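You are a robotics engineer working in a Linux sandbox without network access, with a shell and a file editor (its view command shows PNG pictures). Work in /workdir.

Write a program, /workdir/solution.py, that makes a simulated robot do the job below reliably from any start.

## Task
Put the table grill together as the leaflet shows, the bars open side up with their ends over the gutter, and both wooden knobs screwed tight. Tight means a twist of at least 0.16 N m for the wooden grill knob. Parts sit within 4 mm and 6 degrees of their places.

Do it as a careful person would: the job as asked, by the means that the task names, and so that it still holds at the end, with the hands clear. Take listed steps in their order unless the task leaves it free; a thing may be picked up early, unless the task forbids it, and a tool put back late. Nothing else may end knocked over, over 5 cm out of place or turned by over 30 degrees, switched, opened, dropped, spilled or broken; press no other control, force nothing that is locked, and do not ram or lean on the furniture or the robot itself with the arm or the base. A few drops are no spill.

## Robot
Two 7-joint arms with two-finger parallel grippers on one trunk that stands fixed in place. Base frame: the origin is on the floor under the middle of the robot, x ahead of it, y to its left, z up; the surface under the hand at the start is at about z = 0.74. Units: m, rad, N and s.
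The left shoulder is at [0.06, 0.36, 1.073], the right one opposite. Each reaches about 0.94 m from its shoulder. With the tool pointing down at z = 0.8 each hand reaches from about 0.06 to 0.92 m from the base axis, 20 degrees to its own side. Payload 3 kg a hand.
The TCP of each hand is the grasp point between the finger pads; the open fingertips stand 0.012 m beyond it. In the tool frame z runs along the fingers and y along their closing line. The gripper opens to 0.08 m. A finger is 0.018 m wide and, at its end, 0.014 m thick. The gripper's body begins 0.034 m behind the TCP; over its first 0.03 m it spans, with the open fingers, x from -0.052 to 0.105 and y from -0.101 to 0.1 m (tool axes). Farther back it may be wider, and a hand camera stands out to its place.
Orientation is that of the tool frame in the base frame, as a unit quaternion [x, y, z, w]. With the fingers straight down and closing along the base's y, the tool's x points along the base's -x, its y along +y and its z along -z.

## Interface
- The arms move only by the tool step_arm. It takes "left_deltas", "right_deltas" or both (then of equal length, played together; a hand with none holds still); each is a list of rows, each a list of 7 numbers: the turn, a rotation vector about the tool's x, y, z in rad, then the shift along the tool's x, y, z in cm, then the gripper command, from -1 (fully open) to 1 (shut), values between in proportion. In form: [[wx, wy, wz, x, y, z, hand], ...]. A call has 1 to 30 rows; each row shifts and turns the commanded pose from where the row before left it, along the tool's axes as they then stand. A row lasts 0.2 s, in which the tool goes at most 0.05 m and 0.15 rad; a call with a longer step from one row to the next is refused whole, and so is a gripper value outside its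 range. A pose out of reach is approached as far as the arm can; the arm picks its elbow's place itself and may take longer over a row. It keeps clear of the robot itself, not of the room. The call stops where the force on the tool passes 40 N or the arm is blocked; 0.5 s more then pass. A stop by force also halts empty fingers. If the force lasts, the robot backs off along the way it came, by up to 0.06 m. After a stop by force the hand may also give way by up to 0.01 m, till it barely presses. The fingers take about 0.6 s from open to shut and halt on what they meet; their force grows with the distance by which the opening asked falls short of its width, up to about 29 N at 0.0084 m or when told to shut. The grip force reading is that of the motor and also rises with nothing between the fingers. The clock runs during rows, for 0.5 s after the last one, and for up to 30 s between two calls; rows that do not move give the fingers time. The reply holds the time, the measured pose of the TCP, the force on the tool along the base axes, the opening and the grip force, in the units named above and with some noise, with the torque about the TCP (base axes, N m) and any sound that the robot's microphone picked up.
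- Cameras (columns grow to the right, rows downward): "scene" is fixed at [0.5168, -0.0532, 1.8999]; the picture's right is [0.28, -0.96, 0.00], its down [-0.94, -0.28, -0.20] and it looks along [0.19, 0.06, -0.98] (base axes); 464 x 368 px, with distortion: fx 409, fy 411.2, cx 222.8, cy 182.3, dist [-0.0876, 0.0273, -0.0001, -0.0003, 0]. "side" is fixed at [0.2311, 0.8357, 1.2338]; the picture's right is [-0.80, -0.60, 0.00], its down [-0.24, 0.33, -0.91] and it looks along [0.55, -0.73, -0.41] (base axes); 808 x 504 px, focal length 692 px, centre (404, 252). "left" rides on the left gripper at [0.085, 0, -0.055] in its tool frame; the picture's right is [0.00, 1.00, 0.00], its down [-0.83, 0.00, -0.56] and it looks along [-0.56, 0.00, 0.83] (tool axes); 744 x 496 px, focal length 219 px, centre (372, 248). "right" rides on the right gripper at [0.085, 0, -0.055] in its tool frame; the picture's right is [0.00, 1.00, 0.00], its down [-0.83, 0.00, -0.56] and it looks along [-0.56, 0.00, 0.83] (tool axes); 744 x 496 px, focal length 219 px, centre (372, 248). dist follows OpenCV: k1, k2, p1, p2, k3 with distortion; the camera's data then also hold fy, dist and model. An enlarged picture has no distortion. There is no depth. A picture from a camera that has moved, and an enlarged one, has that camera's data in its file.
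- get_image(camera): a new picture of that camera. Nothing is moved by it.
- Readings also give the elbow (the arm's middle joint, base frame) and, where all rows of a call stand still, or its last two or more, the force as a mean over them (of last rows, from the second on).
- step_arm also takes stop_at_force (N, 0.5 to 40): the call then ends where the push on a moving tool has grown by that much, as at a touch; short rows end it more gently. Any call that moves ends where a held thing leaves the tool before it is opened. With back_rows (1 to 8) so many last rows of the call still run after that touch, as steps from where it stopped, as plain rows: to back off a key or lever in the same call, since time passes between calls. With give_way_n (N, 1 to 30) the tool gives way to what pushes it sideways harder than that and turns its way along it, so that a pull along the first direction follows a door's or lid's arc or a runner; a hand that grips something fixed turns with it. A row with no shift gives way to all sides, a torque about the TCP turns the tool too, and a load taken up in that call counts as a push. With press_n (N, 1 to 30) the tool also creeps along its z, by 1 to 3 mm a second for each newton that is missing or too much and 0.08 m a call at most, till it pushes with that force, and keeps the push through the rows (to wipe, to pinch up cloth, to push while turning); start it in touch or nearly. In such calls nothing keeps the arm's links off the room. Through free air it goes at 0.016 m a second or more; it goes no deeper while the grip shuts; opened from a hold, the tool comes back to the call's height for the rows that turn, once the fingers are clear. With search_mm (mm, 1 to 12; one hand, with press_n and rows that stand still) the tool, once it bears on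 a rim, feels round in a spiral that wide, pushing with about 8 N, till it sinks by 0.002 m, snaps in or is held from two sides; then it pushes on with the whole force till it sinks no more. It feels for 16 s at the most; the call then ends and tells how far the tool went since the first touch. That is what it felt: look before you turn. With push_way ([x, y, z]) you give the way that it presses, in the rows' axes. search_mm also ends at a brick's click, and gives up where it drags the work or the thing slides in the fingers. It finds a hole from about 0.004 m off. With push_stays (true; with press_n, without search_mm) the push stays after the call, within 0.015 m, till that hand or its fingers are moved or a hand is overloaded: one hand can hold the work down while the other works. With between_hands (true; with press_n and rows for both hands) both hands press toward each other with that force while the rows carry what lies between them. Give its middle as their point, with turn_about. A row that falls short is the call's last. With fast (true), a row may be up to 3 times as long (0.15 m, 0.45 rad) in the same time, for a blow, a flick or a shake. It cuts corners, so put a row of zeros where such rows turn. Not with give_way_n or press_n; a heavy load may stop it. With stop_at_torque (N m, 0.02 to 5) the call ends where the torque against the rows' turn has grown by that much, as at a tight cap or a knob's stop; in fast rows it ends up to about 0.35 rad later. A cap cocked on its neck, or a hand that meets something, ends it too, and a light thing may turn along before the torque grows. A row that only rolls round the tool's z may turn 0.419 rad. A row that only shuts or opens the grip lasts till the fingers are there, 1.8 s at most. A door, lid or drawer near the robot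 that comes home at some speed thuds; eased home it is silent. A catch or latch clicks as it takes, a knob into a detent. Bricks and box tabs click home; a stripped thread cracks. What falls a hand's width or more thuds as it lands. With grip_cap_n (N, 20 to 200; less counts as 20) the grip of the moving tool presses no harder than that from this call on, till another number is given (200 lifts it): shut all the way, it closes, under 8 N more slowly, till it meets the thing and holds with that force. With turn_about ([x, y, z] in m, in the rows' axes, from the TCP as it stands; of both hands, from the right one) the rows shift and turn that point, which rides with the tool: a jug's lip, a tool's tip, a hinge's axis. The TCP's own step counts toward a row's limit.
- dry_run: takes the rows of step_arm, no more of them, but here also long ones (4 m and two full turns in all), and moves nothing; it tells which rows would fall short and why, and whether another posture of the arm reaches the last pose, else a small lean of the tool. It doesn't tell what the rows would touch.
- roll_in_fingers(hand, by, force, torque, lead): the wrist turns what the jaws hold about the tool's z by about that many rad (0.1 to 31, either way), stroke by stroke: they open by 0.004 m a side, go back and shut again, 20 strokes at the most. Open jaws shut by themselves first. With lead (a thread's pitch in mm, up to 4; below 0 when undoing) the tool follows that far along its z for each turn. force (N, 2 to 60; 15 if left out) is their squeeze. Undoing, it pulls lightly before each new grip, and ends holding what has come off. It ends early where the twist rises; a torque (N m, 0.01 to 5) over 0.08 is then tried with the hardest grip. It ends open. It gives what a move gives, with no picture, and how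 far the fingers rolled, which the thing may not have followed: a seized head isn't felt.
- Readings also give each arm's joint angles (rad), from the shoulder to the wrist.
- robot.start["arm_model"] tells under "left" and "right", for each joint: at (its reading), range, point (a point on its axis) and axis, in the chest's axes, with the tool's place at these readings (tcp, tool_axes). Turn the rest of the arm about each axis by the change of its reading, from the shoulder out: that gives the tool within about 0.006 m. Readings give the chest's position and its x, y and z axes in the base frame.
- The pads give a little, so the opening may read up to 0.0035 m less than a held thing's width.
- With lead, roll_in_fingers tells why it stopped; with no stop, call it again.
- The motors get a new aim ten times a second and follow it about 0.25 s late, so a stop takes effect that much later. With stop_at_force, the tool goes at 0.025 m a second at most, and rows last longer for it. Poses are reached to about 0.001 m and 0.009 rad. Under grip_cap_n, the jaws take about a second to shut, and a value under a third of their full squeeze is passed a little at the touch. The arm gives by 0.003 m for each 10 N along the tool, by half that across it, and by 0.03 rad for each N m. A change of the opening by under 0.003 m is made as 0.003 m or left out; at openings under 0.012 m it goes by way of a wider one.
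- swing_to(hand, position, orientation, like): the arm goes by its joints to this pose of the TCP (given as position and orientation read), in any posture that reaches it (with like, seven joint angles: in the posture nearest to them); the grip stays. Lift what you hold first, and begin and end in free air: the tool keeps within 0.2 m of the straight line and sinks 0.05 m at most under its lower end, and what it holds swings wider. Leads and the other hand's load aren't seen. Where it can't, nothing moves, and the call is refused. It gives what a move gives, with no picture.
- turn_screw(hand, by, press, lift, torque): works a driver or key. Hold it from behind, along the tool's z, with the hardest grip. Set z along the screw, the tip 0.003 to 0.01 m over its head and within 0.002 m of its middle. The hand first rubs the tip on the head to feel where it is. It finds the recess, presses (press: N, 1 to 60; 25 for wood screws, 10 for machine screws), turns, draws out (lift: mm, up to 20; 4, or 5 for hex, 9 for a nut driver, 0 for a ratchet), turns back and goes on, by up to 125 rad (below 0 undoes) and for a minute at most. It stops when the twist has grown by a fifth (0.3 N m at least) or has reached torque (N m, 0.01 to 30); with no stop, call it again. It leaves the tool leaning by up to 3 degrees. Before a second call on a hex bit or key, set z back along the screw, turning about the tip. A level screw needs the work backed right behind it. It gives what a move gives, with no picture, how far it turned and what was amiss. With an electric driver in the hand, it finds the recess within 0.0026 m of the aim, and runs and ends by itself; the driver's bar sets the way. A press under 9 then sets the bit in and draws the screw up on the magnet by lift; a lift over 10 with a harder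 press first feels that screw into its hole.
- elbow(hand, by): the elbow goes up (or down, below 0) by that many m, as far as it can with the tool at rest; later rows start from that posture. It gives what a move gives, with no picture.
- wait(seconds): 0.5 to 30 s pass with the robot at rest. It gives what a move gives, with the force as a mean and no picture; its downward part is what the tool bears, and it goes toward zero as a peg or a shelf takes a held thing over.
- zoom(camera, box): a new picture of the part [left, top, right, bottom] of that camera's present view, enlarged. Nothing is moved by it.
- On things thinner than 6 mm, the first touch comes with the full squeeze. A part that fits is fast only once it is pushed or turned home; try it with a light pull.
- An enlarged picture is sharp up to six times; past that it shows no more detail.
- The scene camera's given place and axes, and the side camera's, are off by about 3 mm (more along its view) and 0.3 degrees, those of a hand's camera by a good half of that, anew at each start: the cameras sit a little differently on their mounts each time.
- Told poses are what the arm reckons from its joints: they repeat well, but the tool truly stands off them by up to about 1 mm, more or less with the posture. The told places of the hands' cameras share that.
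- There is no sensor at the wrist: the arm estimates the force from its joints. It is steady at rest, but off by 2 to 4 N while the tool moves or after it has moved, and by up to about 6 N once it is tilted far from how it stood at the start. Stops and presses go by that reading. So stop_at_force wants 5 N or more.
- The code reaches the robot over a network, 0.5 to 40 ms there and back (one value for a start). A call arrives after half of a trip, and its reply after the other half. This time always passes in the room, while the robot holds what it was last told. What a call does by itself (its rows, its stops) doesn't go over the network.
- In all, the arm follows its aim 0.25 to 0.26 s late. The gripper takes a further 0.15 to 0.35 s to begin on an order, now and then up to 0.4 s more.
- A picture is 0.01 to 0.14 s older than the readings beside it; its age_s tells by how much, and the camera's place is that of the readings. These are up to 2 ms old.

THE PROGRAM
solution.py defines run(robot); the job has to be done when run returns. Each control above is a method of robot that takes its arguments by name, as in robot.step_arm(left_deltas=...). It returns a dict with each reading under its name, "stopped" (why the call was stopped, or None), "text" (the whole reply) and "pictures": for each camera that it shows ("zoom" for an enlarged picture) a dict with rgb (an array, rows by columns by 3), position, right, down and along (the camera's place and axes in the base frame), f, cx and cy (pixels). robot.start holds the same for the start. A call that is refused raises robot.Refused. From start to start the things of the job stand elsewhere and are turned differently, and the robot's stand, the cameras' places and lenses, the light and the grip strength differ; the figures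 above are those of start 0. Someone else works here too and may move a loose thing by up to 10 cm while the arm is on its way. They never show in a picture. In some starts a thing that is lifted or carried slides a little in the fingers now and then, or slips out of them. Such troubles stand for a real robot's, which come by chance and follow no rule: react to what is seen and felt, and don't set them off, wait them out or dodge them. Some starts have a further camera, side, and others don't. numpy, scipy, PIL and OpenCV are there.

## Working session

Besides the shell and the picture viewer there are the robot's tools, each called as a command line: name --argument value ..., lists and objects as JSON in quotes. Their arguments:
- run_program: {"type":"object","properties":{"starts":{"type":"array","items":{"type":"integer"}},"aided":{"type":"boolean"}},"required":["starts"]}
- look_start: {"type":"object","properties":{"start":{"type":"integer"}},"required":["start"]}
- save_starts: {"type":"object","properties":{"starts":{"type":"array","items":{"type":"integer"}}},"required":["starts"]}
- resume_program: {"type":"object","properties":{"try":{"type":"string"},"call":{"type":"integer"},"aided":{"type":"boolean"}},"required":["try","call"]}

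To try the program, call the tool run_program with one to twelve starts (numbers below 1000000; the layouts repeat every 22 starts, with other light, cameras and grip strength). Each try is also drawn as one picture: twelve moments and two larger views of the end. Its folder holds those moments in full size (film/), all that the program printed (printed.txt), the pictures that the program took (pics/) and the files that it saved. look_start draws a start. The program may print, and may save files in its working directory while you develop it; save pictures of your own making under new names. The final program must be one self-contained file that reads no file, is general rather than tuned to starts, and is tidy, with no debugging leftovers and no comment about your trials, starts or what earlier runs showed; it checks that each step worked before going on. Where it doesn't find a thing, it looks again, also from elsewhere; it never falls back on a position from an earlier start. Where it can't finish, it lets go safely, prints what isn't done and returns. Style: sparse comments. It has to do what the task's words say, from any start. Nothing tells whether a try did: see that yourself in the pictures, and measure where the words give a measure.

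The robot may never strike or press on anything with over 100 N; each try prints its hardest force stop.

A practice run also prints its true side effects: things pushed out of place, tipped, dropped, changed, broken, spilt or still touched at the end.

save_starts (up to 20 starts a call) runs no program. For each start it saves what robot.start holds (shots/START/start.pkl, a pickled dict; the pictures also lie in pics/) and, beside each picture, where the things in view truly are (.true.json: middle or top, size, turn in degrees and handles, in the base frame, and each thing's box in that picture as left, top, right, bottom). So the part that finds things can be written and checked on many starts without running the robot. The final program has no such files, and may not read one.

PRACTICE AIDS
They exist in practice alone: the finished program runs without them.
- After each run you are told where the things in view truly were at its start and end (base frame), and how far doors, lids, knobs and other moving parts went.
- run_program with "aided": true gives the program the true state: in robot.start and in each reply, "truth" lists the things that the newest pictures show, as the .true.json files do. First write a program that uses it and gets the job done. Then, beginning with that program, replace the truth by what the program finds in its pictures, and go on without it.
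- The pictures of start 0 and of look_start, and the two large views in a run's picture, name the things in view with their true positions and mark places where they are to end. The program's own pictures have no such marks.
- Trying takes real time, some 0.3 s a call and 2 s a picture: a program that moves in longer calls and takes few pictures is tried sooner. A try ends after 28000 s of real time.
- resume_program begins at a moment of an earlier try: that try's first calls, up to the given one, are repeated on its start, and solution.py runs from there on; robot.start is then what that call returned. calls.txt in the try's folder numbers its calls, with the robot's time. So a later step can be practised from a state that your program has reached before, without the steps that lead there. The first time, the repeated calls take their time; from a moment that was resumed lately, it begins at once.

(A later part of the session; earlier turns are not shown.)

resume_program --try "035_start139" --call 230 --aided true

```text
start 139: the program ran to its end; ended at 1192 s after 306 calls; force stops 0; side effects: none; picture: runs/045_start139/film.png
truly, at the start (base frame, m): table grill body middle [0.803, 0.036, 0.781], turned 88.0 degrees; grill bar middle [0.837, 0.491, 0.766], turned -91.0 degrees; grill bar middle [0.837, 0.453, 0.766], turned -91.0 degrees; grill bar middle [0.836, 0.415, 0.766], turned -91.0 degrees; grill bar middle [0.835, 0.377, 0.766], turned -91.0 degrees; grill bar middle [0.834, 0.339, 0.766], turned -91.0 degrees; grill bar middle [0.834, 0.301, 0.766], turned -91.0 degrees; notched bearer middle [0.8, -0.205, 0.766], turned 0.0 degrees; notched bearer middle [0.8, -0.242, 0.766], turned 0.0 degrees; grease gutter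 middle [0.8, -0.29, 0.762], turned 0.0 degrees; fire brick middle [0.728, -0.344, 0.763], turned -90.0 degrees; fire brick middle [0.728, -0.408, 0.763], turned -90.0 degrees; fire brick middle [0.872, -0.344, 0.763], turned -90.0 degrees; fire brick middle [0.872, -0.408, 0.763], turned -90.0 degrees; wooden grill knob middle [0.626, 0.263, 0.756], turned -109.0 degrees; wooden grill knob middle [0.657, 0.339, 0.767], turned -123.0 degrees
truly, at the end (base frame, m): table grill body middle [0.68, 0.01, 0.781], turned 90.0 degrees; grill bar middle [0.837, 0.491, 0.766], turned -91.0 degrees; grill bar middle [0.837, 0.453, 0.766], turned -91.0 degrees; grill bar middle [0.836, 0.415, 0.766], turned -91.0 degrees; grill bar middle [0.835, 0.377, 0.766], turned -91.0 degrees; grill bar middle [0.834, 0.339, 0.766], turned -91.0 degrees; grill bar middle [0.834, 0.301, 0.766], turned -91.0 degrees; notched bearer middle [0.8, -0.206, 0.766], turned 0.0 degrees; notched bearer middle [0.8, -0.242, 0.766], turned 0.0 degrees; grease gutter middle [0.8, -0.29, 0.762], turned 0.0 degrees; fire brick middle [0.663, -0.085, 0.772], turned -90.0 degrees; fire brick middle [0.698, -0.19, 0.795], turned -72.0 degrees; fire brick middle [0.662, 0.104, 0.772], turned -90.0 degrees; fire brick middle [0.663, -0.021, 0.772], turned -90.0 degrees; wooden grill knob middle [0.626, 0.263, 0.756], turned -109.0 degrees; wooden grill knob middle [0.657, 0.339, 0.767], turned -123.0 degrees
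Setback: stopped in row 5 (right hand): the held thing left the tool; the commanded pose is now the measured one
Setback: no brick is in sight
Setback: no brick is in sight
Setback: no brick is in sight
```

```bash
cd /workdir; cut -c1-300 runs/045_start139/log.txt | grep -v review | tail -70; ls runs/045_start139
```

```text
[113 589s]    swung left (0.51 0.24) [ 5.1 32.2 -1.1 78.2  1.5 81.8  3.7]
[117 594s]    swung right (0.45 0.23) [ 1.8 31.5 -1.7 79.2  1.2 81.3  0. ]
[126 601s] survey body [662.1  10.1 740.7] yaw 89.9 pitch -0.0 roll 0.0 m 0.41 err[-0.4  0.1  0.7] 0
[128 601s]   weighed bearer [ 841.1 -206.5  768.3] yaw -0.0 pitch 0.4 roll 7.0 m 0.48 err[41.1 -0.5  2.3] 0 0.61 -> bearer [ 799.1 -206.7  767.6] yaw -0.0 pitch 0.1 roll 5.9 m 0.54 err[-0.9 -0.7  1.6] 0 0.64
[130 601s]   weighed bar [835.2 377.3 764.9] yaw 178.8 pitch 0.1 roll 0.3 m 0.39 err[ 0.2  0.3 -1.1] 0 0.54 -> bar [834.8 380.2 765.4] yaw 178.9 pitch 0.1 roll -26.3 m 0.31 err[-0.2  3.2 -0.6] 0 0.46
[132 601s]   weighed bar [834.2 338.9 766.1] yaw 178.9 pitch 0.0 roll -0.5 m 0.38 err[ 0.2 -0.1  0.1] 0 0.53 -> bar [833.5 339.9 774.3] yaw 178.8 pitch -1.0 roll -25.2 m 0.29 err[-0.5  0.9  8.3] 1 0.44
[134 601s]   weighed bar [836.2 415.6 764.4] yaw -1.1 pitch -0.4 roll -0.9 m 0.37 err[ 0.2  0.6 -1.6] 0 0.52 -> bar [836.2 415.8 763.8] yaw -1.2 pitch -0.1 roll -0.2 m 0.47 err[ 0.2  0.8 -2.2] 0 0.62
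[136 601s]   weighed brick [ 700.6 -158.6  892.5] yaw 169.7 pitch 43.9 roll -14.9 m 0.06 err[ 2.6 31.4 97.5] 51 0.10 -> brick [ 697.4 -164.3  879. ] yaw 174.0 pitch 42.0 roll -99.6 m 0.09 err[-0.6 25.7 84. ] 47 0.13
[138 601s]   weighed bar [844.  499.3 750.2] yaw 177.2 pitch -2.5 roll -9.1 m 0.39 err[  7.    8.3 -15.8] 3 0.39 -> bar [841.6 441.9 765.5] yaw 127.6 pitch -10.7 roll 3.4 m 0.08 err[  4.6 -11.1  -0.5] 52 0.16
[140 601s]   weighed bar [835.2 377.4 764.9] yaw 178.8 pitch 0.1 roll 0.5 m 0.39 err[ 0.2  0.4 -1.1] 0 0.54 -> bar [834.9 377.9 764.6] yaw 178.7 pitch -0.2 roll 0.2 m 0.37 err[-0.1  0.9 -1.4] 0 0.51
[142 601s]   weighed bar [834.2 338.9 766.1] yaw 178.9 pitch 0.0 roll -0.5 m 0.38 err[ 0.2 -0.1  0.1] 0 0.53 -> bar [833.1 339.8 775.2] yaw 179.0 pitch -0.1 roll -23.8 m 0.33 err[-0.9  0.8  9.2] 0 0.48
[144 601s]   weighed brick [660.9 -80.4 804.4] yaw -179.8 pitch -0.8 roll 56.7 m 0.31 err[-2.1  4.6 32.4] 1 0.43 -> brick [655.6 -81.7 788.7] yaw 180.0 pitch -0.5 roll -30.9 m 0.36 err[-7.4  3.3 16.7] 0 0.51
[146 601s]   weighed brick [657.4  92.5 840.7] yaw 0.4 pitch 0.5 roll 90.9 m 0.32 err[ -4.6 -11.5  68.7] 1 0.44 -> brick [675.9 103.8 829. ] yaw -179.7 pitch 0.2 roll -8.2 m 0.16 err[13.9 -0.2 57. ] 0 0.27
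[148 601s]   weighed brick [873.1 382.7 841.6] yaw -0.8 pitch -1.8 roll 105.6 m 0.40 err[211.1 278.7  69.6] 2 0.40 -> brick [828.6 389.2 822. ] yaw -1.0 pitch -0.4 roll 105.4 m 0.38 err[166.6 285.2  50. ] 1 0.38
[148 601s]   parts (3 2 1 6 2) 
      bar [833.1 339.8 775.2] yaw 179.0 pitch -0.1 roll -23.8 m 0.33 err[-0.9  0.8  9.2] 0
[148 601s] == fill brick [31.5  0.  32.5]
[148 601s] !!!!!!!! TROUBLE no brick is in sight
[153 736s]    swung right (0.57 0.25) [ -43.   -51.6   19.4  170.9   52.    62.  -101.6]
[155 740s]    swung left (0.30 0.17) [ -42.9  -51.4   19.4  170.8   51.9   61.9 -101.5]
[166 745s]    swung left (0.62 0.18) [ 5.1 31.7 -1.  78.9  1.4 81.2  3.9]
[170 749s]    swung right (0.71 0.17) [ 0.7 31.6 -0.3 79.1  0.4 81.4  0.5]
[179 756s] survey body [662.   10.2 740.8] yaw 89.9 pitch -0.0 roll 0.0 m 0.42 err[-0.5  0.2  0.8] 0
[181 756s]   weighed bearer [ 799.2 -206.4  767.8] yaw -180.0 pitch -0.2 roll -6.9 m 0.50 err[-0.8 -0.4  1.8] 0 0.62 -> bearer [ 799.2 -206.7  767.5] yaw -0.0 pitch 0.0 roll 6.0 m 0.54 err[-0.8 -0.7  1.5] 0 0.64
[183 756s]   weighed bar [834.  338.8 766.3] yaw 179.0 pitch -0.0 roll -0.5 m 0.39 err[ 0.  -0.2  0.3] 0 0.54 -> bar [833.8 339.  768. ] yaw 178.7 pitch -0.1 roll -0.1 m 0.35 err[-0.2 -0.   2. ] 0 0.50
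[185 756s]   weighed bar [835.1 377.3 765. ] yaw 178.8 pitch 0.2 roll -0.2 m 0.39 err[ 0.1  0.3 -1. ] 0 0.54 -> bar [834.7 379.4 769. ] yaw 178.8 pitch 0.1 roll -35.3 m 0.25 err[-0.3  2.4  3. ] 0 0.39
[187 756s]   weighed bar [836.  420.  768.5] yaw -0.9 pitch -0.3 roll 73.1 m 0.37 err[-0.   5.   2.5] 0 0.52 -> bar [836.1 415.9 763.7] yaw -1.1 pitch -0.1 roll -0.2 m 0.45 err[ 0.1  0.9 -2.3] 0 0.60
[189 756s]   weighed bar [842.6 465.8 751.5] yaw -1.5 pitch 0.6 roll 61.4 m 0.28 err[  5.6  12.8 -14.5] 1 0.41 -> bar [837.4 466.3 758.8] yaw 178.9 pitch 0.3 roll 173.3 m 0.26 err[ 0.4 13.3 -7.2] 0 0.27
[191 756s]   weighed bar [834.1 364.5 764. ] yaw 178.9 pitch 0.5 roll -179.9 m 0.31 err[ -0.9 -12.5  -2. ] 0 0.42 -> bar [833.6 363.4 771.8] yaw 178.8 pitch -0.0 roll -19.2 m 0.21 err[ -1.4 -13.6   5.8] 0 0.25
[193 756s]   weighed bar [834.  338.9 766.2] yaw 179.0 pitch 0.0 roll -0.5 m 0.39 err[ 0.  -0.1  0.2] 0 0.54 -> bar [833.9 339.2 766.6] yaw 178.8 pitch -0.0 roll -0.1 m 0.37 err[-0.1  0.2  0.6] 0 0.52
[195 756s]   weighed bar [835.1 377.3 765. ] yaw -1.2 pitch -0.1 roll -0.0 m 0.38 err[ 0.1  0.3 -1. ] 0 0.53 -> bar [834.6 378.  764.4] yaw -1.4 pitch 0.2 roll -0.1 m 0.40 err[-0.4  1.  -1.6] 0 0.55
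[197 756s]   weighed brick [660.9 -76.  807.8] yaw 179.7 pitch -0.5 roll 43.8 m 0.29 err[-2.1  9.  35.8] 1 0.40 -> brick [661.3 -82.2 780.3] yaw 180.0 pitch -0.2 roll -11.5 m 0.36 err[-1.7  2.8  8.3] 0 0.51
[199 756s]   weighed brick [659.8 112.8 842.7] yaw 0.6 pitch 2.2 roll 97.4 m 0.27 err[-2.2  8.8 70.7] 2 0.42 -> brick [659.6 112.6 843.4] yaw 0.5 pitch 3.3 roll -83.4 m 0.22 err[-2.4  8.6 71.4] 3 0.33
[199 756s]   parts (3 2 1 6 2)
[199 756s] == fill brick [31.5  0.  32.5]
[199 756s] !!!!!!!! TROUBLE no brick is in sight
[204 891s]    swung right (0.22 0.26) [ -43.2  -51.4   19.7  170.7   52.1   62.  -101.8]
[206 895s]    swung left (0.51 0.26) [ -42.9  -51.4   19.3  170.8   51.7   62.  -101.3]
[217 900s]    swung left (0.38 0.05) [ 1.6 32.7 -0.9 77.2  0.7 82.   0.6]
[221 904s]    swung right (0.67 0.17) [ 4.2 33.3 -0.6 76.3  1.2 82.5  3.3]
[230 910s] survey body [662.1  10.2 740.7] yaw 89.9 pitch -0.0 roll 0.0 m 0.43 err[-0.4  0.2  0.7] 0
[232 910s]   weighed bearer [ 799.3 -206.5  767.8] yaw 0.0 pitch 0.1 roll 6.5 m 0.52 err[-0.7 -0.5  1.8] 0 0.62 -> bearer [ 799.4 -206.5  767.9] yaw 0.0 pitch 0.1 roll 6.3 m 0.53 err[-0.6 -0.5  1.9] 0 0.63
[234 910s]   weighed bar [837.9 491.8 763.9] yaw -1.0 pitch -0.1 roll 1.4 m 0.39 err[ 0.9  0.8 -2.1] 0 0.54 -> bar [837.6 491.6 764.4] yaw 178.9 pitch 0.2 roll -0.1 m 0.45 err[ 0.6  0.6 -1.6] 0 0.60
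[236 910s]   weighed bar [834.9 376.9 766.4] yaw 178.9 pitch -0.1 roll 0.7 m 0.39 err[-0.1 -0.1  0.4] 0 0.54 -> bar [834.7 377.5 765.5] yaw 178.8 pitch 0.0 roll -0.4 m 0.48 err[-0.3  0.5 -0.5] 0 0.63
[238 910s]   weighed bar [833.8 338.4 769.5] yaw 178.6 pitch -0.3 roll 0.2 m 0.38 err[-0.2 -0.6  3.5] 1 0.53 -> bar [834.  339.2 766.9] yaw 178.7 pitch -0.1 roll 0.1 m 0.35 err[-0.   0.2  0.9] 0 0.50
[240 910s]   weighed bar [836.1 415.7 764.2] yaw 179.0 pitch 0.5 roll -0.4 m 0.36 err[ 0.1  0.7 -1.8] 1 0.51 -> bar [835.7 415.1 766.8] yaw 178.9 pitch 0.1 roll -0.1 m 0.47 err[-0.3  0.1  0.8] 0 0.62
[242 910s]   weighed bar [837.4 458.3 767.9] yaw -1.0 pitch -0.3 roll 73.5 m 0.35 err[0.4 5.3 1.9] 0 0.50 -> bar [837.  453.9 764. ] yaw -1.3 pitch 0.0 roll -0.0 m 0.45 err[ 0.   0.9 -2. ] 0 0.60
[244 910s]   weighed bar [843.9 505.6 750.1] yaw -2.8 pitch 3.8 roll 54.8 m 0.34 err[  6.9  14.6 -15.9] 4 0.47 -> bar [842.6 503.2 760.4] yaw -0.2 pitch -1.8 roll 91.9 m 0.19 err[ 5.6 12.2 -5.6] 2 0.29
[246 910s]   weighed bar [835.8 353.2 752.3] yaw 179.2 pitch 2.8 roll 167.9 m 0.30 err[  1.8  14.2 -13.7] 3 0.39 -> bar [834.3 353.3 770.5] yaw 178.7 pitch -0.2 roll 140.5 m 0.32 err[ 0.3 14.3  4.5] 0 0.37
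[248 910s]   weighed bar [833.8 338.4 769.5] yaw 178.6 pitch -0.3 roll 0.2 m 0.37 err[-0.2 -0.6  3.5] 1 0.52 -> bar [834.  339.5 766. ] yaw 178.8 pitch -0.0 roll -2.1 m 0.31 err[0.  0.5 0. ] 0 0.46
[250 910s]   weighed bar [833.7 338.3 769.7] yaw 178.6 pitch -0.4 roll -0.1 m 0.37 err[-0.3 -0.7  3.7] 1 0.52 -> bar [834.  339.1 767.3] yaw 178.7 pitch -0.2 roll -0.1 m 0.29 err[-0.   0.1  1.3] 0 0.44
[252 910s]   weighed bar [833.5 343.1 773.3] yaw -1.4 pitch 1.1 roll 72.3 m 0.34 err[-0.5  4.1  7.3] 1 0.49 -> bar [833.9 339.5 766.4] yaw 178.9 pitch -0.0 roll -2.6 m 0.35 err[-0.1  0.5  0.4] 0 0.50
[254 910s]   weighed brick [660.9 112.6 811.2] yaw 0.4 pitch 0.3 roll 93.6 m 0.35 err[-1.1  8.6 39.2] 0 0.48 -> brick [660.9 114.9 806.8] yaw 0.2 pitch 0.2 roll 177.7 m 0.26 err[-1.1 10.9 34.8] 0 0.37
[254 910s]   parts (3 2 1 6 2)
[254 910s] == fill brick [31.5  0.  32.5]
[254 910s] !!!!!!!! TROUBLE no brick is in sight
[259 1067s]    swung left (0.28 0.30) [ -42.8  -51.6   19.4  170.9   51.9   61.6 -101.7]
[261 1071s]    swung right (0.50 0.37) [ -43.   -51.4   19.6  170.7   51.7   61.9 -101.5]
[272 1076s]    swung left (0.40 0.33) [ 2.  32.3 -1.6 77.9  1.2 81.7  0.5]
[276 1080s]    swung right (0.25 0.24) [ 4.2 33.  -0.4 76.8  1.  82.4  3.8]
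[285 1087s] survey body [662.   10.1 740.8] yaw 90.0 pitch -0.0 roll 0.0 m 0.43 err[-0.5  0.1  0.8] 0
[287 1087s]   weighed bearer [ 799.2 -206.5  767.9] yaw -180.0 pitch -0.1 roll -6.5 m 0.52 err[-0.8 -0.5  1.9] 0 0.64 -> bearer [ 799.2 -206.5  767.9] yaw 0.0 pitch 0.1 roll 6.2 m 0.53 err[-0.8 -0.5  1.9] 0 0.63
[289 1087s]   weighed bar [833.8 338.4 769.4] yaw 178.4 pitch -1.3 roll 0.3 m 0.38 err[-0.2 -0.6  3.4] 1 0.53 -> bar [833.8 339.  767.7] yaw 178.6 pitch -0.5 roll -0.0 m 0.32 err[-0.2 -0.   1.7] 1 0.47
[291 1087s]   weighed bar [834.8 376.8 766.9] yaw 178.9 pitch -0.1 roll 0.2 m 0.37 err[-0.2 -0.2  0.9] 0 0.52 -> bar [834.6 377.5 765.6] yaw -1.2 pitch -0.0 roll 0.4 m 0.49 err[-0.4  0.5 -0.4] 0 0.64
[293 1087s]   weighed bar [836.6 458.8 769.4] yaw -1.1 pitch -0.2 roll 60.7 m 0.37 err[-0.4  5.8  3.4] 0 0.51 -> bar [836.6 453.5 765.1] yaw 178.9 pitch 0.2 roll 0.1 m 0.47 err[-0.4  0.5 -0.9] 0 0.62
[295 1087s]   weighed bar [835.9 415.4 764.9] yaw 178.9 pitch 0.2 roll -0.3 m 0.36 err[-0.1  0.4 -1.1] 0 0.51 -> bar [835.5 414.9 767.2] yaw 178.9 pitch 0.2 roll 0.0 m 0.46 err[-0.5 -0.1  1.2] 0 0.61
[297 1087s]   weighed bar [833.8 338.3 769.5] yaw 178.4 pitch -1.3 roll 0.3 m 0.38 err[-0.2 -0.7  3.5] 1 0.53 -> bar [833.9 339.5 766.2] yaw 178.8 pitch -0.0 roll -2.4 m 0.35 err[-0.1  0.5  0.2] 0 0.50
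[299 1087s]   weighed brick [881.6 361.9 803.2] yaw 178.5 pitch -2.5 roll 89.9 m 0.43 err[219.6 257.9  31.2] 3 0.43 -> brick [806.7 363.9 786.4] yaw 179.0 pitch 0.1 roll 90.2 m 0.35 err[144.7 259.9  14.4] 1 0.35
[301 1087s]   weighed brick [661.1 -14.6 806.5] yaw 179.8 pitch -0.4 roll 42.9 m 0.30 err[-1.9  6.4 34.5] 0 0.43 -> brick [660.1 -19.9 796.7] yaw 179.9 pitch -0.3 roll -174.7 m 0.27 err[-2.9  1.1 24.7] 0 0.42
[301 1087s]   parts (3 2 1 6 2)
calls.txt
d044_survey.jpg
d044_survey.pkl
d083_survey.jpg
d083_survey.pkl
d090_pick.jpg
d090_pick.pkl
d148_survey.jpg
d148_survey.pkl
d199_survey.jpg
d199_survey.pkl
d254_survey.jpg
d254_survey.pkl
d301_survey.jpg
d301_survey.pkl
film
film.png
log.txt
pics
printed.txt
room.png
solution.py
```

View /workdir/runs/045_start139/film.png

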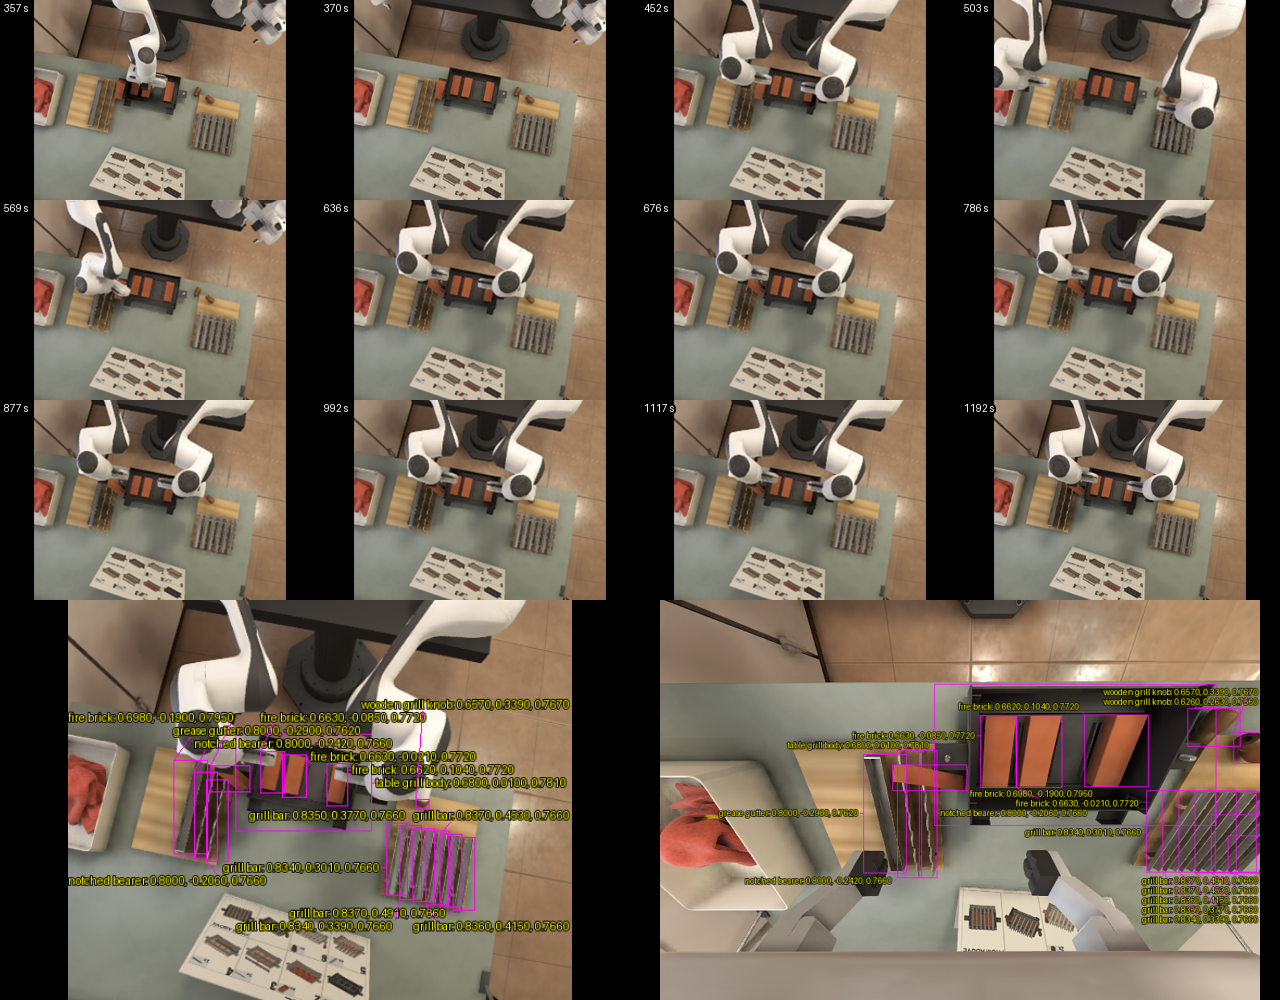

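```bash
cd /workdir; cat src/20_vision.py; cat dev/t_find.py
```

```text
# ---------------------------------------------------------------- pictures and model fitting

def thin_edges(image):
    """Strength (0 to 1) and direction (in eighths of a half turn) of an image's edges."""
    gx, gy = (cv2.Sobel(image, cv2.CV_32F, *order, scale=1 / 8) for order in ((1, 0), (0, 1)))
    xx, yy, xy = (np.einsum('ijk,ijk->ij', a, b) for a, b in ((gx, gx), (gy, gy), (gx, gy)))
    # What is left of the gradient after blurring is shade, not an edge.
    sx, sy = cv2.GaussianBlur(gx, (0, 0), 3), cv2.GaussianBlur(gy, (0, 0), 3)
    size = np.sqrt(xx + yy)
    sharp = size - .8 * np.sqrt(np.einsum('ijk,ijk->ij', sx, sx) + np.einsum('ijk,ijk->ij', sy, sy))
    angle = np.arctan2(cv2.GaussianBlur(2 * xy, (0, 0), 1), cv2.GaussianBlur(xx - yy, (0, 0), 1)) / 2
    rows, columns = np.indices(size.shape, np.float32)
    du, dv = np.cos(angle), np.sin(angle)
    ridge = ((size >= cv2.remap(size, columns + du, rows + dv, cv2.INTER_LINEAR))
             & (size > cv2.remap(size, columns - du, rows - dv, cv2.INTER_LINEAR)))
    return ridge * edge_strength(sharp, grain(size)), (angle * np.float32(8 / np.pi) + 4) % 8


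def grain(gradient):
    sample = gradient[::3, ::3]
    return float(np.percentile(sample[sample > 0], 25)) if sample.any() else 1.


def edge_strength(gradient, noise):
    above = np.maximum(gradient - 1.2 * noise, 0)
    return above / (above + noise + 1.5)


def chroma(rgb):
    logs = np.log(rgb.astype(np.float32) + 4)
    return logs[..., ::2] - logs[..., 1:2]


def likeness(colours, tint):
    """A tint is the chroma relative to the table's, and how far that may be off."""
    return np.exp(-((colours - np.float32(tint[:2])) ** 2).sum(-1) / np.float32(2 * tint[2] ** 2))


def edge_maps(edges, blur, shrink=1):
    """For eight directions, how much nearer to an edge each pixel is than its surroundings are."""
    strength, direction = edges
    maps = []
    for k in range(8):
        lines = strength * np.clip(1.6 - abs((direction - k + 4) % 8 - 4), 0, 1)
        lines = cv2.resize(lines, None, fx=1 / shrink, fy=1 / shrink, interpolation=cv2.INTER_AREA)
        near = np.minimum(cv2.GaussianBlur(lines, (0, 0), blur / shrink) * (2.5 * blur), 1)
        width = int(10 * blur / shrink) | 1
        maps.append((120 * (near - .7 * cv2.blur(near, (width, width)))).astype(np.int8))
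    return np.array(maps)


def direction_bins(tangents):
    return np.round(np.arctan2(tangents[..., 1], tangents[..., 0]) * 8 / np.pi).astype(int) % 8


class Thing:
    def __init__(self, kind, T):
        self.kind, self.solid, self.T = kind, kind.solid, T
        self.match, self.merit, self.origin = 0, 0, T

    @property
    def place(self):
        return self.T[:3, 3]

    @property
    def lean(self):
        """By what angle it has tipped from its usual way of lying."""
        upright = max((self.T @ twin)[2, 2] for twin in self.kind.twins)
        return np.degrees(np.arccos(min(1, upright))) * (self.kind is not KNOB)

    def freedom(self, doubt):
        """That doubt about its pose, less what no picture can tell: a knob's roll."""
        axis = np.r_[0, 0, 0, self.T[:3, 0]] * (self.kind is KNOB)
        return doubt - np.outer(axis, axis @ doubt)


class View:
    """An undistorted picture. Its camera T may be corrected by a fit, as far as doubt allows."""

    def __init__(self, rgb, T, focal, centre, doubt, camera, hands):
        self.rgb, self.T, self.focal, self.centre = rgb, T, focal, centre
        self.doubt, self.camera, self.hands = doubt, camera, hands
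        image = cv2.GaussianBlur(np.sqrt(rgb.astype(np.float32) + 4) * 16, (0, 0), .8)
        self.image = cv2.transform(image, 1.8 * np.eye(3) - .8 / 3)
        self.size = np.array(rgb.shape[1::-1])
        self.noise = grain(norm(self.image[2:, 1:-1] - self.image[:-2, 1:-1], axis=2) / 2 ** .5)
        self.maps, self.correction = {}, np.zeros(6)

    @property
    def eye(self):
        return self.T[:3, 3]

    def anchor(self):
        """Keeps the camera near where a fit has put it."""
        self.doubt, self.correction = self.doubt * .3, np.zeros(6)

    def project(self, points):
        local = (points - self.eye) @ self.T[:3, :3]
        return self.centre + self.focal * local[..., :2] / np.maximum(local[..., 2:], 1e-3)

    def depth(self, points):
        return (points - self.eye) @ self.T[:3, 2]

    def shows(self, points, others=()):
        pixels = self.project(points)
        seen = ((pixels > 5) & (pixels < self.size - 6)).all(1)
        blockers = [(solid, T, 1.5) for solid, T in self.hands] + [(o.solid, o.T, -.15) for o in others]
        for solid, T, margin in blockers:
            back = inv(T)
            eye, local = apply(back, self.eye), apply(back, points)
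            sight = unit(local - eye)
            near = np.flatnonzero(seen & (norm(np.cross(sight, eye), axis=1) < solid.radius))
            if len(near):
                seen[near] = ~solid.hides(eye, local[near], margin)
        return seen

    def visible(self, thing, others, most=500):
        solid = thing.solid
        index = solid.outline(apply(inv(thing.T), self.eye), 1 + len(solid.points) // (3 * most))
        return index[self.shows(apply(thing.T, solid.points[index]), [o for o in others if o is not thing])]

    def colours(self, points):
        pixels = np.clip(self.project(points).round().astype(int), 1, self.size - 2)
        return np.mean([self.rgb[pixels[:, 1] + i, pixels[:, 0] + j] for i, j in np.ndindex(2, 2)], axis=0)

    @property
    def edges(self):
        if not self.maps:
            self.maps['edges'] = thin_edges(self.image)
        return self.maps['edges']

    def edge_maps(self, level):
        if level not in self.maps:
            self.maps[level] = edge_maps(self.edges, 1.2 * 2 ** level, 2 ** level)
        return self.maps[level]

    def edges_near(self, points, tangents, reach):
        """Offsets and strengths of the edges that run beside the model's points, and the pixel normals."""
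        pixels = self.project(points)
        along = self.project(points + .1 * tangents) - pixels
        length = norm(along, axis=1) * 10
        along = unit(along)
        normal = along[:, ::-1] * (-1, 1)
        offsets = np.arange(-reach - 2, reach + 3)
        profile = 0
        for slide in np.linspace(-1, 1, 5):
            spots = (pixels + along * np.minimum(3, 1.5 * length[:, None]) * slide)[:, None]
            spots = (spots + offsets[:, None] * normal[:, None]).astype(np.float32)
            profile = profile + cv2.remap(self.image, spots, None, cv2.INTER_LINEAR, borderMode=cv2.BORDER_REPLICATE)
        change = (profile[:, 2:] - profile[:, :-2]) / 10
        slope = norm(change, axis=2)
        shade = norm(cv2.GaussianBlur(change, (13, 1), 3), axis=2)[:, 1:-1]
        before, here, after = slope[:, :-2], slope[:, 1:-1], slope[:, 2:]
        fine = np.clip(.5 * (before - after) / np.minimum(before - 2 * here + after, -1e-6), -.5, .5)
        strength = edge_strength(here - .8 * shade, .6 * self.noise) * ((here > before) & (here >= after))
        return offsets[2:-2] + fine, strength, normal

    def plan_view(self, low, size, step, height, image=None):
        """The picture as it falls on the level plane at that height; rows run along y."""
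        axes = self.T[:3, :3].T
        corner = np.r_[low, height] - self.eye
        camera = np.array([[self.focal, 0, self.centre[0]], [0, self.focal, self.centre[1]], [0, 0, 1]])
        warp = camera @ np.c_[axes[:, :2] * step, axes @ corner]
        return cv2.warpPerspective(self.image if image is None else image, warp, tuple(map(int, size)),
                                   flags=cv2.INTER_LINEAR | cv2.WARP_INVERSE_MAP)


def balance(tangents):
    """Weights under which the few edges across a part count nearly as much as its long ones."""
    lengthwise = abs(tangents[:, 0]) > .95
    share = lengthwise.mean()
    weights = np.where(lengthwise, 1 / (share + .1), 1 / (1.1 - share))
    return weights / weights.sum()


def grope(thing, views, doubt, others=(), tries=1500):
    """Annealed random search for the pose near the thing's present one that lies best on the edges."""
    solid, start, doubt, sights, counts = thing.solid, thing.T, thing.freedom(doubt), [], []
    for view in views:
        index = view.visible(thing, others)
        if len(index) > 8:
            counts.append(len(index))
            weights = np.cumsum(balance(solid.tangents[index]))
            index = index[np.searchsorted(weights, (np.arange(110) + .5) / 110)]
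            sights.append((view, solid.points[index] @ start[:3, :3].T, solid.tangents[index] @ start[:3, :3].T))
    if not sights:
        return
    reach = norm(doubt[:3], axis=0).max() + .3 * solid.radius * norm(doubt[3:], axis=0).max()
    samples, width = RANDOM.normal(size=(tries, 6)) * 1.3, .45
    while True:
        steps = samples @ doubt.T
        turns = Rotation.from_rotvec(steps[:, 3:]).as_matrix().transpose(0, 2, 1)
        score = -(samples ** 2).sum(1) * .35
        for (view, arms, tangents), count in zip(sights, counts):
            points = arms @ turns + (start[:3, 3] + steps[:, :3])[:, None]
            pixels = view.project(points)
            bins = direction_bins(view.project(points + .1 * tangents @ turns) - pixels)
            blur = .6 * width * reach * view.focal / view.depth(start[:3, 3])
            level = int(np.clip(np.round(np.log2(max(blur, 1) / 1.2)), 0, 3))
            maps = view.edge_maps(level)
            cells = np.clip((pixels + .5) / 2 ** level, 0, np.array(maps.shape[:0:-1]) - 1).astype(int)
            score += maps[bins, cells[..., 1], cells[..., 0]].mean(1) * count / sum(counts)
        best = samples[np.argsort(-score)[:40]]
        if width * reach < .4:
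            break
        samples = np.r_[best, np.repeat(best, 12, 0) + RANDOM.normal(size=(480, 6)) * width]
        width *= .65
    thing.T = nudged(start, doubt @ best[0])


def fit(doubts, views, others=(), blurs=(2, 1.5, 1.1, .9, .8, .7)):
    """Pulls the things (keys of doubts) and the cameras onto the edges; sets each thing's match."""
    blocks = list(doubts) + list(views)
    roots = [thing.freedom(doubt) for thing, doubt in doubts.items()] + [view.doubt for view in views]
    state = np.concatenate([np.zeros(6 * len(doubts))] + [view.correction for view in views])
    everything = list({*others, *doubts})
    for count, blur in enumerate(blurs):
        if count in (0, 3):
            seen = [(i, j, blocks[j].visible(thing, everything))
                    for i, thing in enumerate(doubts) for j in range(len(doubts), len(blocks))]
        normal, pull, hits = np.eye(len(state)), -state, [[] for _ in doubts]
        for i, j, index in seen:
            thing, view = blocks[i], blocks[j]
            if len(index) < 6:
                continue
            points, tangents = apply(thing.T, thing.solid.points[index]), thing.solid.tangents[index]
            depth = view.depth(points)
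            width = (blur * np.hypot(1, .35 * view.focal / depth))[:, None]
            offsets, strength, across = view.edges_near(points, tangents @ thing.T[:3, :3].T, int(3 * width.mean()) + 4)
            votes = strength * np.exp(-(offsets / width) ** 2 / 2)
            total = votes.sum(1)
            error = (votes * offsets).sum(1) / np.maximum(total, 1e-9)
            slant = (across * (view.project(points) - view.centre)).sum(1)
            slope = np.c_[across * view.focal, -slant] @ view.T[:3, :3].T / depth[:, None]
            J = np.c_[np.c_[slope, np.cross(points - thing.place, slope)] @ roots[i],
                      -np.c_[slope, np.cross(points - view.eye, slope)] @ roots[j]]
            weight = total / (total + .3) * (blur / width[:, 0] / 1.5) ** 2
            slots = np.r_[6 * i:6 * i + 6, 6 * j:6 * j + 6]
            normal[np.ix_(slots, slots)] += J.T @ (J * weight[:, None])
            pull[slots] += J.T @ (weight * error)
            chance = strength.mean(1) * 2.5 * width[:, 0]
            detail = np.ones_like(depth) if thing.kind is BODY else view.focal / depth
            hits[i].append(np.c_[np.minimum(total, 1) - .5 * np.minimum(chance, 1), abs(tangents[:, 0]) > .95, detail])
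        step = 1.25 * np.linalg.solve(normal, pull)
        state += step
        for k, block in enumerate(blocks):
            block.T = nudged(block.T, roots[k] @ step[6 * k:6 * k + 6])
    for view, correction in zip(views, state.reshape(-1, 6)[len(doubts):]):
        view.correction = correction
    for thing, found in zip(doubts, hits):
        value, lengthwise, detail = np.vstack(found or [(0, 0, 1)]).T
        shares = [(value * detail)[lengthwise == k].sum() / (detail[lengthwise == k].sum() + 2 * detail.mean())
                  for k in (0, 1)]
        thing.match = np.sqrt(np.prod(np.maximum(shares, 0)))


def settle(thing, views, others, doubt, reaches=(1.5,), enough=.55):
    """Fits the thing from where it is thought to be and, if that is poor, from what ever wider searches find."""
    others, best = [other for other in others if other is not thing], None
    for reach in (0, *reaches):
        guess, copies = Thing(thing.kind, thing.T), [copy.copy(view) for view in views]
        if reach:
            grope(guess, copies, doubt * reach, others, tries=int(500 * reach))
        fit({guess: doubt}, copies, others)
        if best is None or guess.match > best[0].match + (.04 if thing.kind is BODY else .015):
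            best = guess, copies
        if reach and best[0].match > enough:
            break
    thing.T, thing.match = best[0].T, best[0].match
    for view, fitted in zip(views, best[1]):
        view.T, view.correction = fitted.T, fitted.correction


def explained(thing, views, others):
    """How much of the pictures' edges the thing accounts for, less what it would by chance."""
    total = 0
    for view in views:
        index = view.visible(thing, others, 2000)
        ends = thing.solid.points[index, None] + thing.solid.tangents[index, None] * [[-1.5], [1.5]]
        drawn = np.zeros(view.size[::-1], np.uint8)
        cv2.polylines(drawn, (16 * view.project(apply(thing.T, ends))).astype(np.int32), False, 1, 2, shift=4)
        total += (view.edges[0][drawn > 0] - .08).sum() * view.depth(thing.place) / view.focal
    return total


def tinted(thing, views, others=()):
    """How well the thing's upper faces have its colour."""
    points = apply(thing.T, thing.solid.top(thing.T, 120)) + (0, 0, .3)
    colours = [chroma(view.colours(points[view.shows(points, {thing, *others})])) - view.camera.white for view in views]
    shares = [likeness(seen, thing.kind.tint) for seen in colours]
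    return np.concatenate(shares).sum() / (sum(map(len, shares)) + 1)


def in_line(A, B, length):
    between = inv(A) @ B
    aligned = abs(between[0, 0]) > .98 if length > 50 else between[0, 0] > .9
    return aligned and between[2, 2] > .9 and abs(between[0, 3]) < length and norm(between[1:3, 3]) < 6


class Plan:
    """A view laid out on a level plane, in which resting things are sought at every place and heading."""

    def __init__(self, view, low, high, height, step, rim=160):
        self.view, self.low, self.high, self.height, self.step = view, np.array(low), np.array(high), height, step
        self.origin = self.low - rim
        size = 2 * np.ceil((self.high + rim - self.origin) / step)
        image = view.plan_view(self.origin - step / 4, size, step / 2, height)
        self.maps = edge_maps(thin_edges(image), 1.5, 2)
        rgb = view.plan_view(self.origin - step / 4, size, step / 2, height, view.rgb)
        self.colours = chroma(cv2.resize(rgb, None, fx=.5, fy=.5, interpolation=cv2.INTER_AREA)) - view.camera.white

    def flatten(self, points):
        eye = self.view.eye
        return (eye + (points - eye) * (self.height - eye[2]) / (points[:, 2:] - eye[2]))[:, :2]

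    def scan(self, kind, rest, floor, most, taken=(), tried=(), cell=260):
        """The likeliest poses of that kind lying in that way on a floor of that height."""
        solid, found = kind.solid, []
        free = np.ones(self.colours.shape[:2], np.uint8)
        for thing in taken:
            corners = box((-143, 143), (-88, 88), (20, 70)) if thing.kind is BODY else thing.solid.corners
            corners = (self.flatten(apply(thing.T, corners)) - self.origin) / self.step
            cv2.fillConvexPoly(free, cv2.convexHull(corners.round().astype(np.int32)), 0)
        counts = np.ceil((self.high - self.low) / cell).astype(int)
        size = np.ceil((self.high - self.low) / counts / self.step).astype(int)
        tinted = (100 * likeness(self.colours, kind.tint) - 50).astype(np.int8)
        windows = sliding_window_view(np.r_[self.maps, tinted[None]] * free.astype(np.int8), size[::-1], (1, 2))
        upright = abs(rest[2, 0]) > .9
        mirrored = any(np.allclose(END_FOR_END[1] @ rest, rest @ twin) for twin in kind.twins)
        yaws = [0] if upright else np.arange(0, 180 if mirrored else 360, min(12, 90 * self.step / solid.radius))
        for corner in self.low + np.array(list(np.ndindex(*counts))) * size * self.step:
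            middle = corner + size * self.step / 2
            best, best_yaw = np.zeros(size[::-1], np.int16), np.zeros(size[::-1], np.float32)
            for yaw in yaws:
                T = shift(*middle, floor) @ turn('z', yaw) @ rest
                index = solid.glance(apply(inv(T), self.view.eye), 64)
                points = apply(T, solid.points[index])
                flat = self.flatten(points)
                bins = direction_bins(self.flatten(points + solid.tangents[index] @ T[:3, :3].T) - flat)
                top = self.flatten(apply(T, solid.top(T, 32)))
                flat, bins = np.r_[flat, top], np.r_[bins, np.full(len(top), 8)]
                cells = np.round((flat - middle + corner - self.origin) / self.step).astype(int)
                cells = np.clip(cells, 0, np.array(windows.shape[2:0:-1]) - 1)
                score = windows[bins, cells[:, 1], cells[:, 0]].sum(0, dtype=np.int16)
                best_yaw[score > best] = yaw
                np.maximum(best, score, out=best)
            near = corner[0] + np.arange(size[0]) * self.step < (TABLE_BACK if kind in STEEL else np.inf)
            rows, columns = np.nonzero((best == cv2.dilate(best, np.ones((5, 5)))) & (best > 0) & near)
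            for k in np.argsort(-best[rows, columns])[:8 * (most + len(tried))]:
                row, column = rows[k], columns[k]
                place = corner + np.array([column, row]) * self.step
                # The template was made for the cell's middle; undo the parallax of being off it.
                rise = (floor + 1.5 * rest[2, 3] - self.height) * (kind is not BODY)
                place = place - (place - middle) * rise / (self.view.eye[2] - self.height)
                found.append((best[row, column] / 64 / 120, shift(*place, floor) @ turn('z', best_yaw[row, column]) @ rest))
        poses = []
        for _, T in sorted(found, key=lambda pair: -pair[0]):
            if len(poses) < most and not any(in_line(T, other, solid.high[0]) for other in (*poses, *tried)):
                poses.append(T)
        return poses


def stitch(views):
    """One view from enlargements that were taken from the same place."""
    focal = min(view.focal for view in views)
    low = np.min([-v.centre * focal / v.focal for v in views], axis=0)
    high = np.max([(v.size - v.centre) * focal / v.focal for v in views], axis=0)
    size = tuple(map(int, high - low))
    total, weight = np.zeros(size[::-1] + (3,), np.float32), np.zeros(size[::-1], np.float32)
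    for view in views:
        scale = focal / view.focal
        warp = np.c_[np.eye(2) * scale, -low - view.centre * scale]
        rows, columns = (np.minimum(np.arange(n), np.arange(n)[::-1]).astype(np.float32) for n in view.size[::-1])
        share = cv2.warpAffine(np.minimum.outer(rows, columns), warp, size)
        total += cv2.warpAffine(view.rgb, warp, size, flags=cv2.INTER_CUBIC) * share[..., None]
        weight += share
    rgb = (total / np.maximum(weight, 1e-3)[..., None] + .5).astype(np.uint8)
    return View(rgb, views[0].T, focal, -low, views[0].doubt, views[0].camera, views[0].hands)
from pk import *
DEV.quiet=True; DEV.log=lambda *a: '-v' in sys.argv and print('   ',*map(DEV.fmt,a))
for f in [a for a in sys.argv[1:] if a[0]!='-']:
    V,T,O=lp(f); t0=time.time()
    known=[T[0]]+[t for t in T[1:] if (abs(apply(inv(T[0].T),t.place)[:2])<(180,120)).all() and t.place[2]>768]
    found=Search(V,known,lambda t:[]).run(()); tr=DEV.true_things()
    e=lambda t:min(norm(u.place-t.place) for u in tr if u.kind is t.kind)
    print(f[8:],'%.0fs'%(time.time()-t0),'|'.join('%s %s/%d %.2f e%.0f'%(k.name[:3],sum(e(t)<7 for t in found if t.kind is k),k.count,min([t.merit for t in found if t.kind is k and e(t)<7 and t not in known]+[9]),max([e(t) for t in found if t.kind is k]+[0])) for k in PARTS),[DEV.say(t) for t in found if t.lean>14],flush=True)
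```

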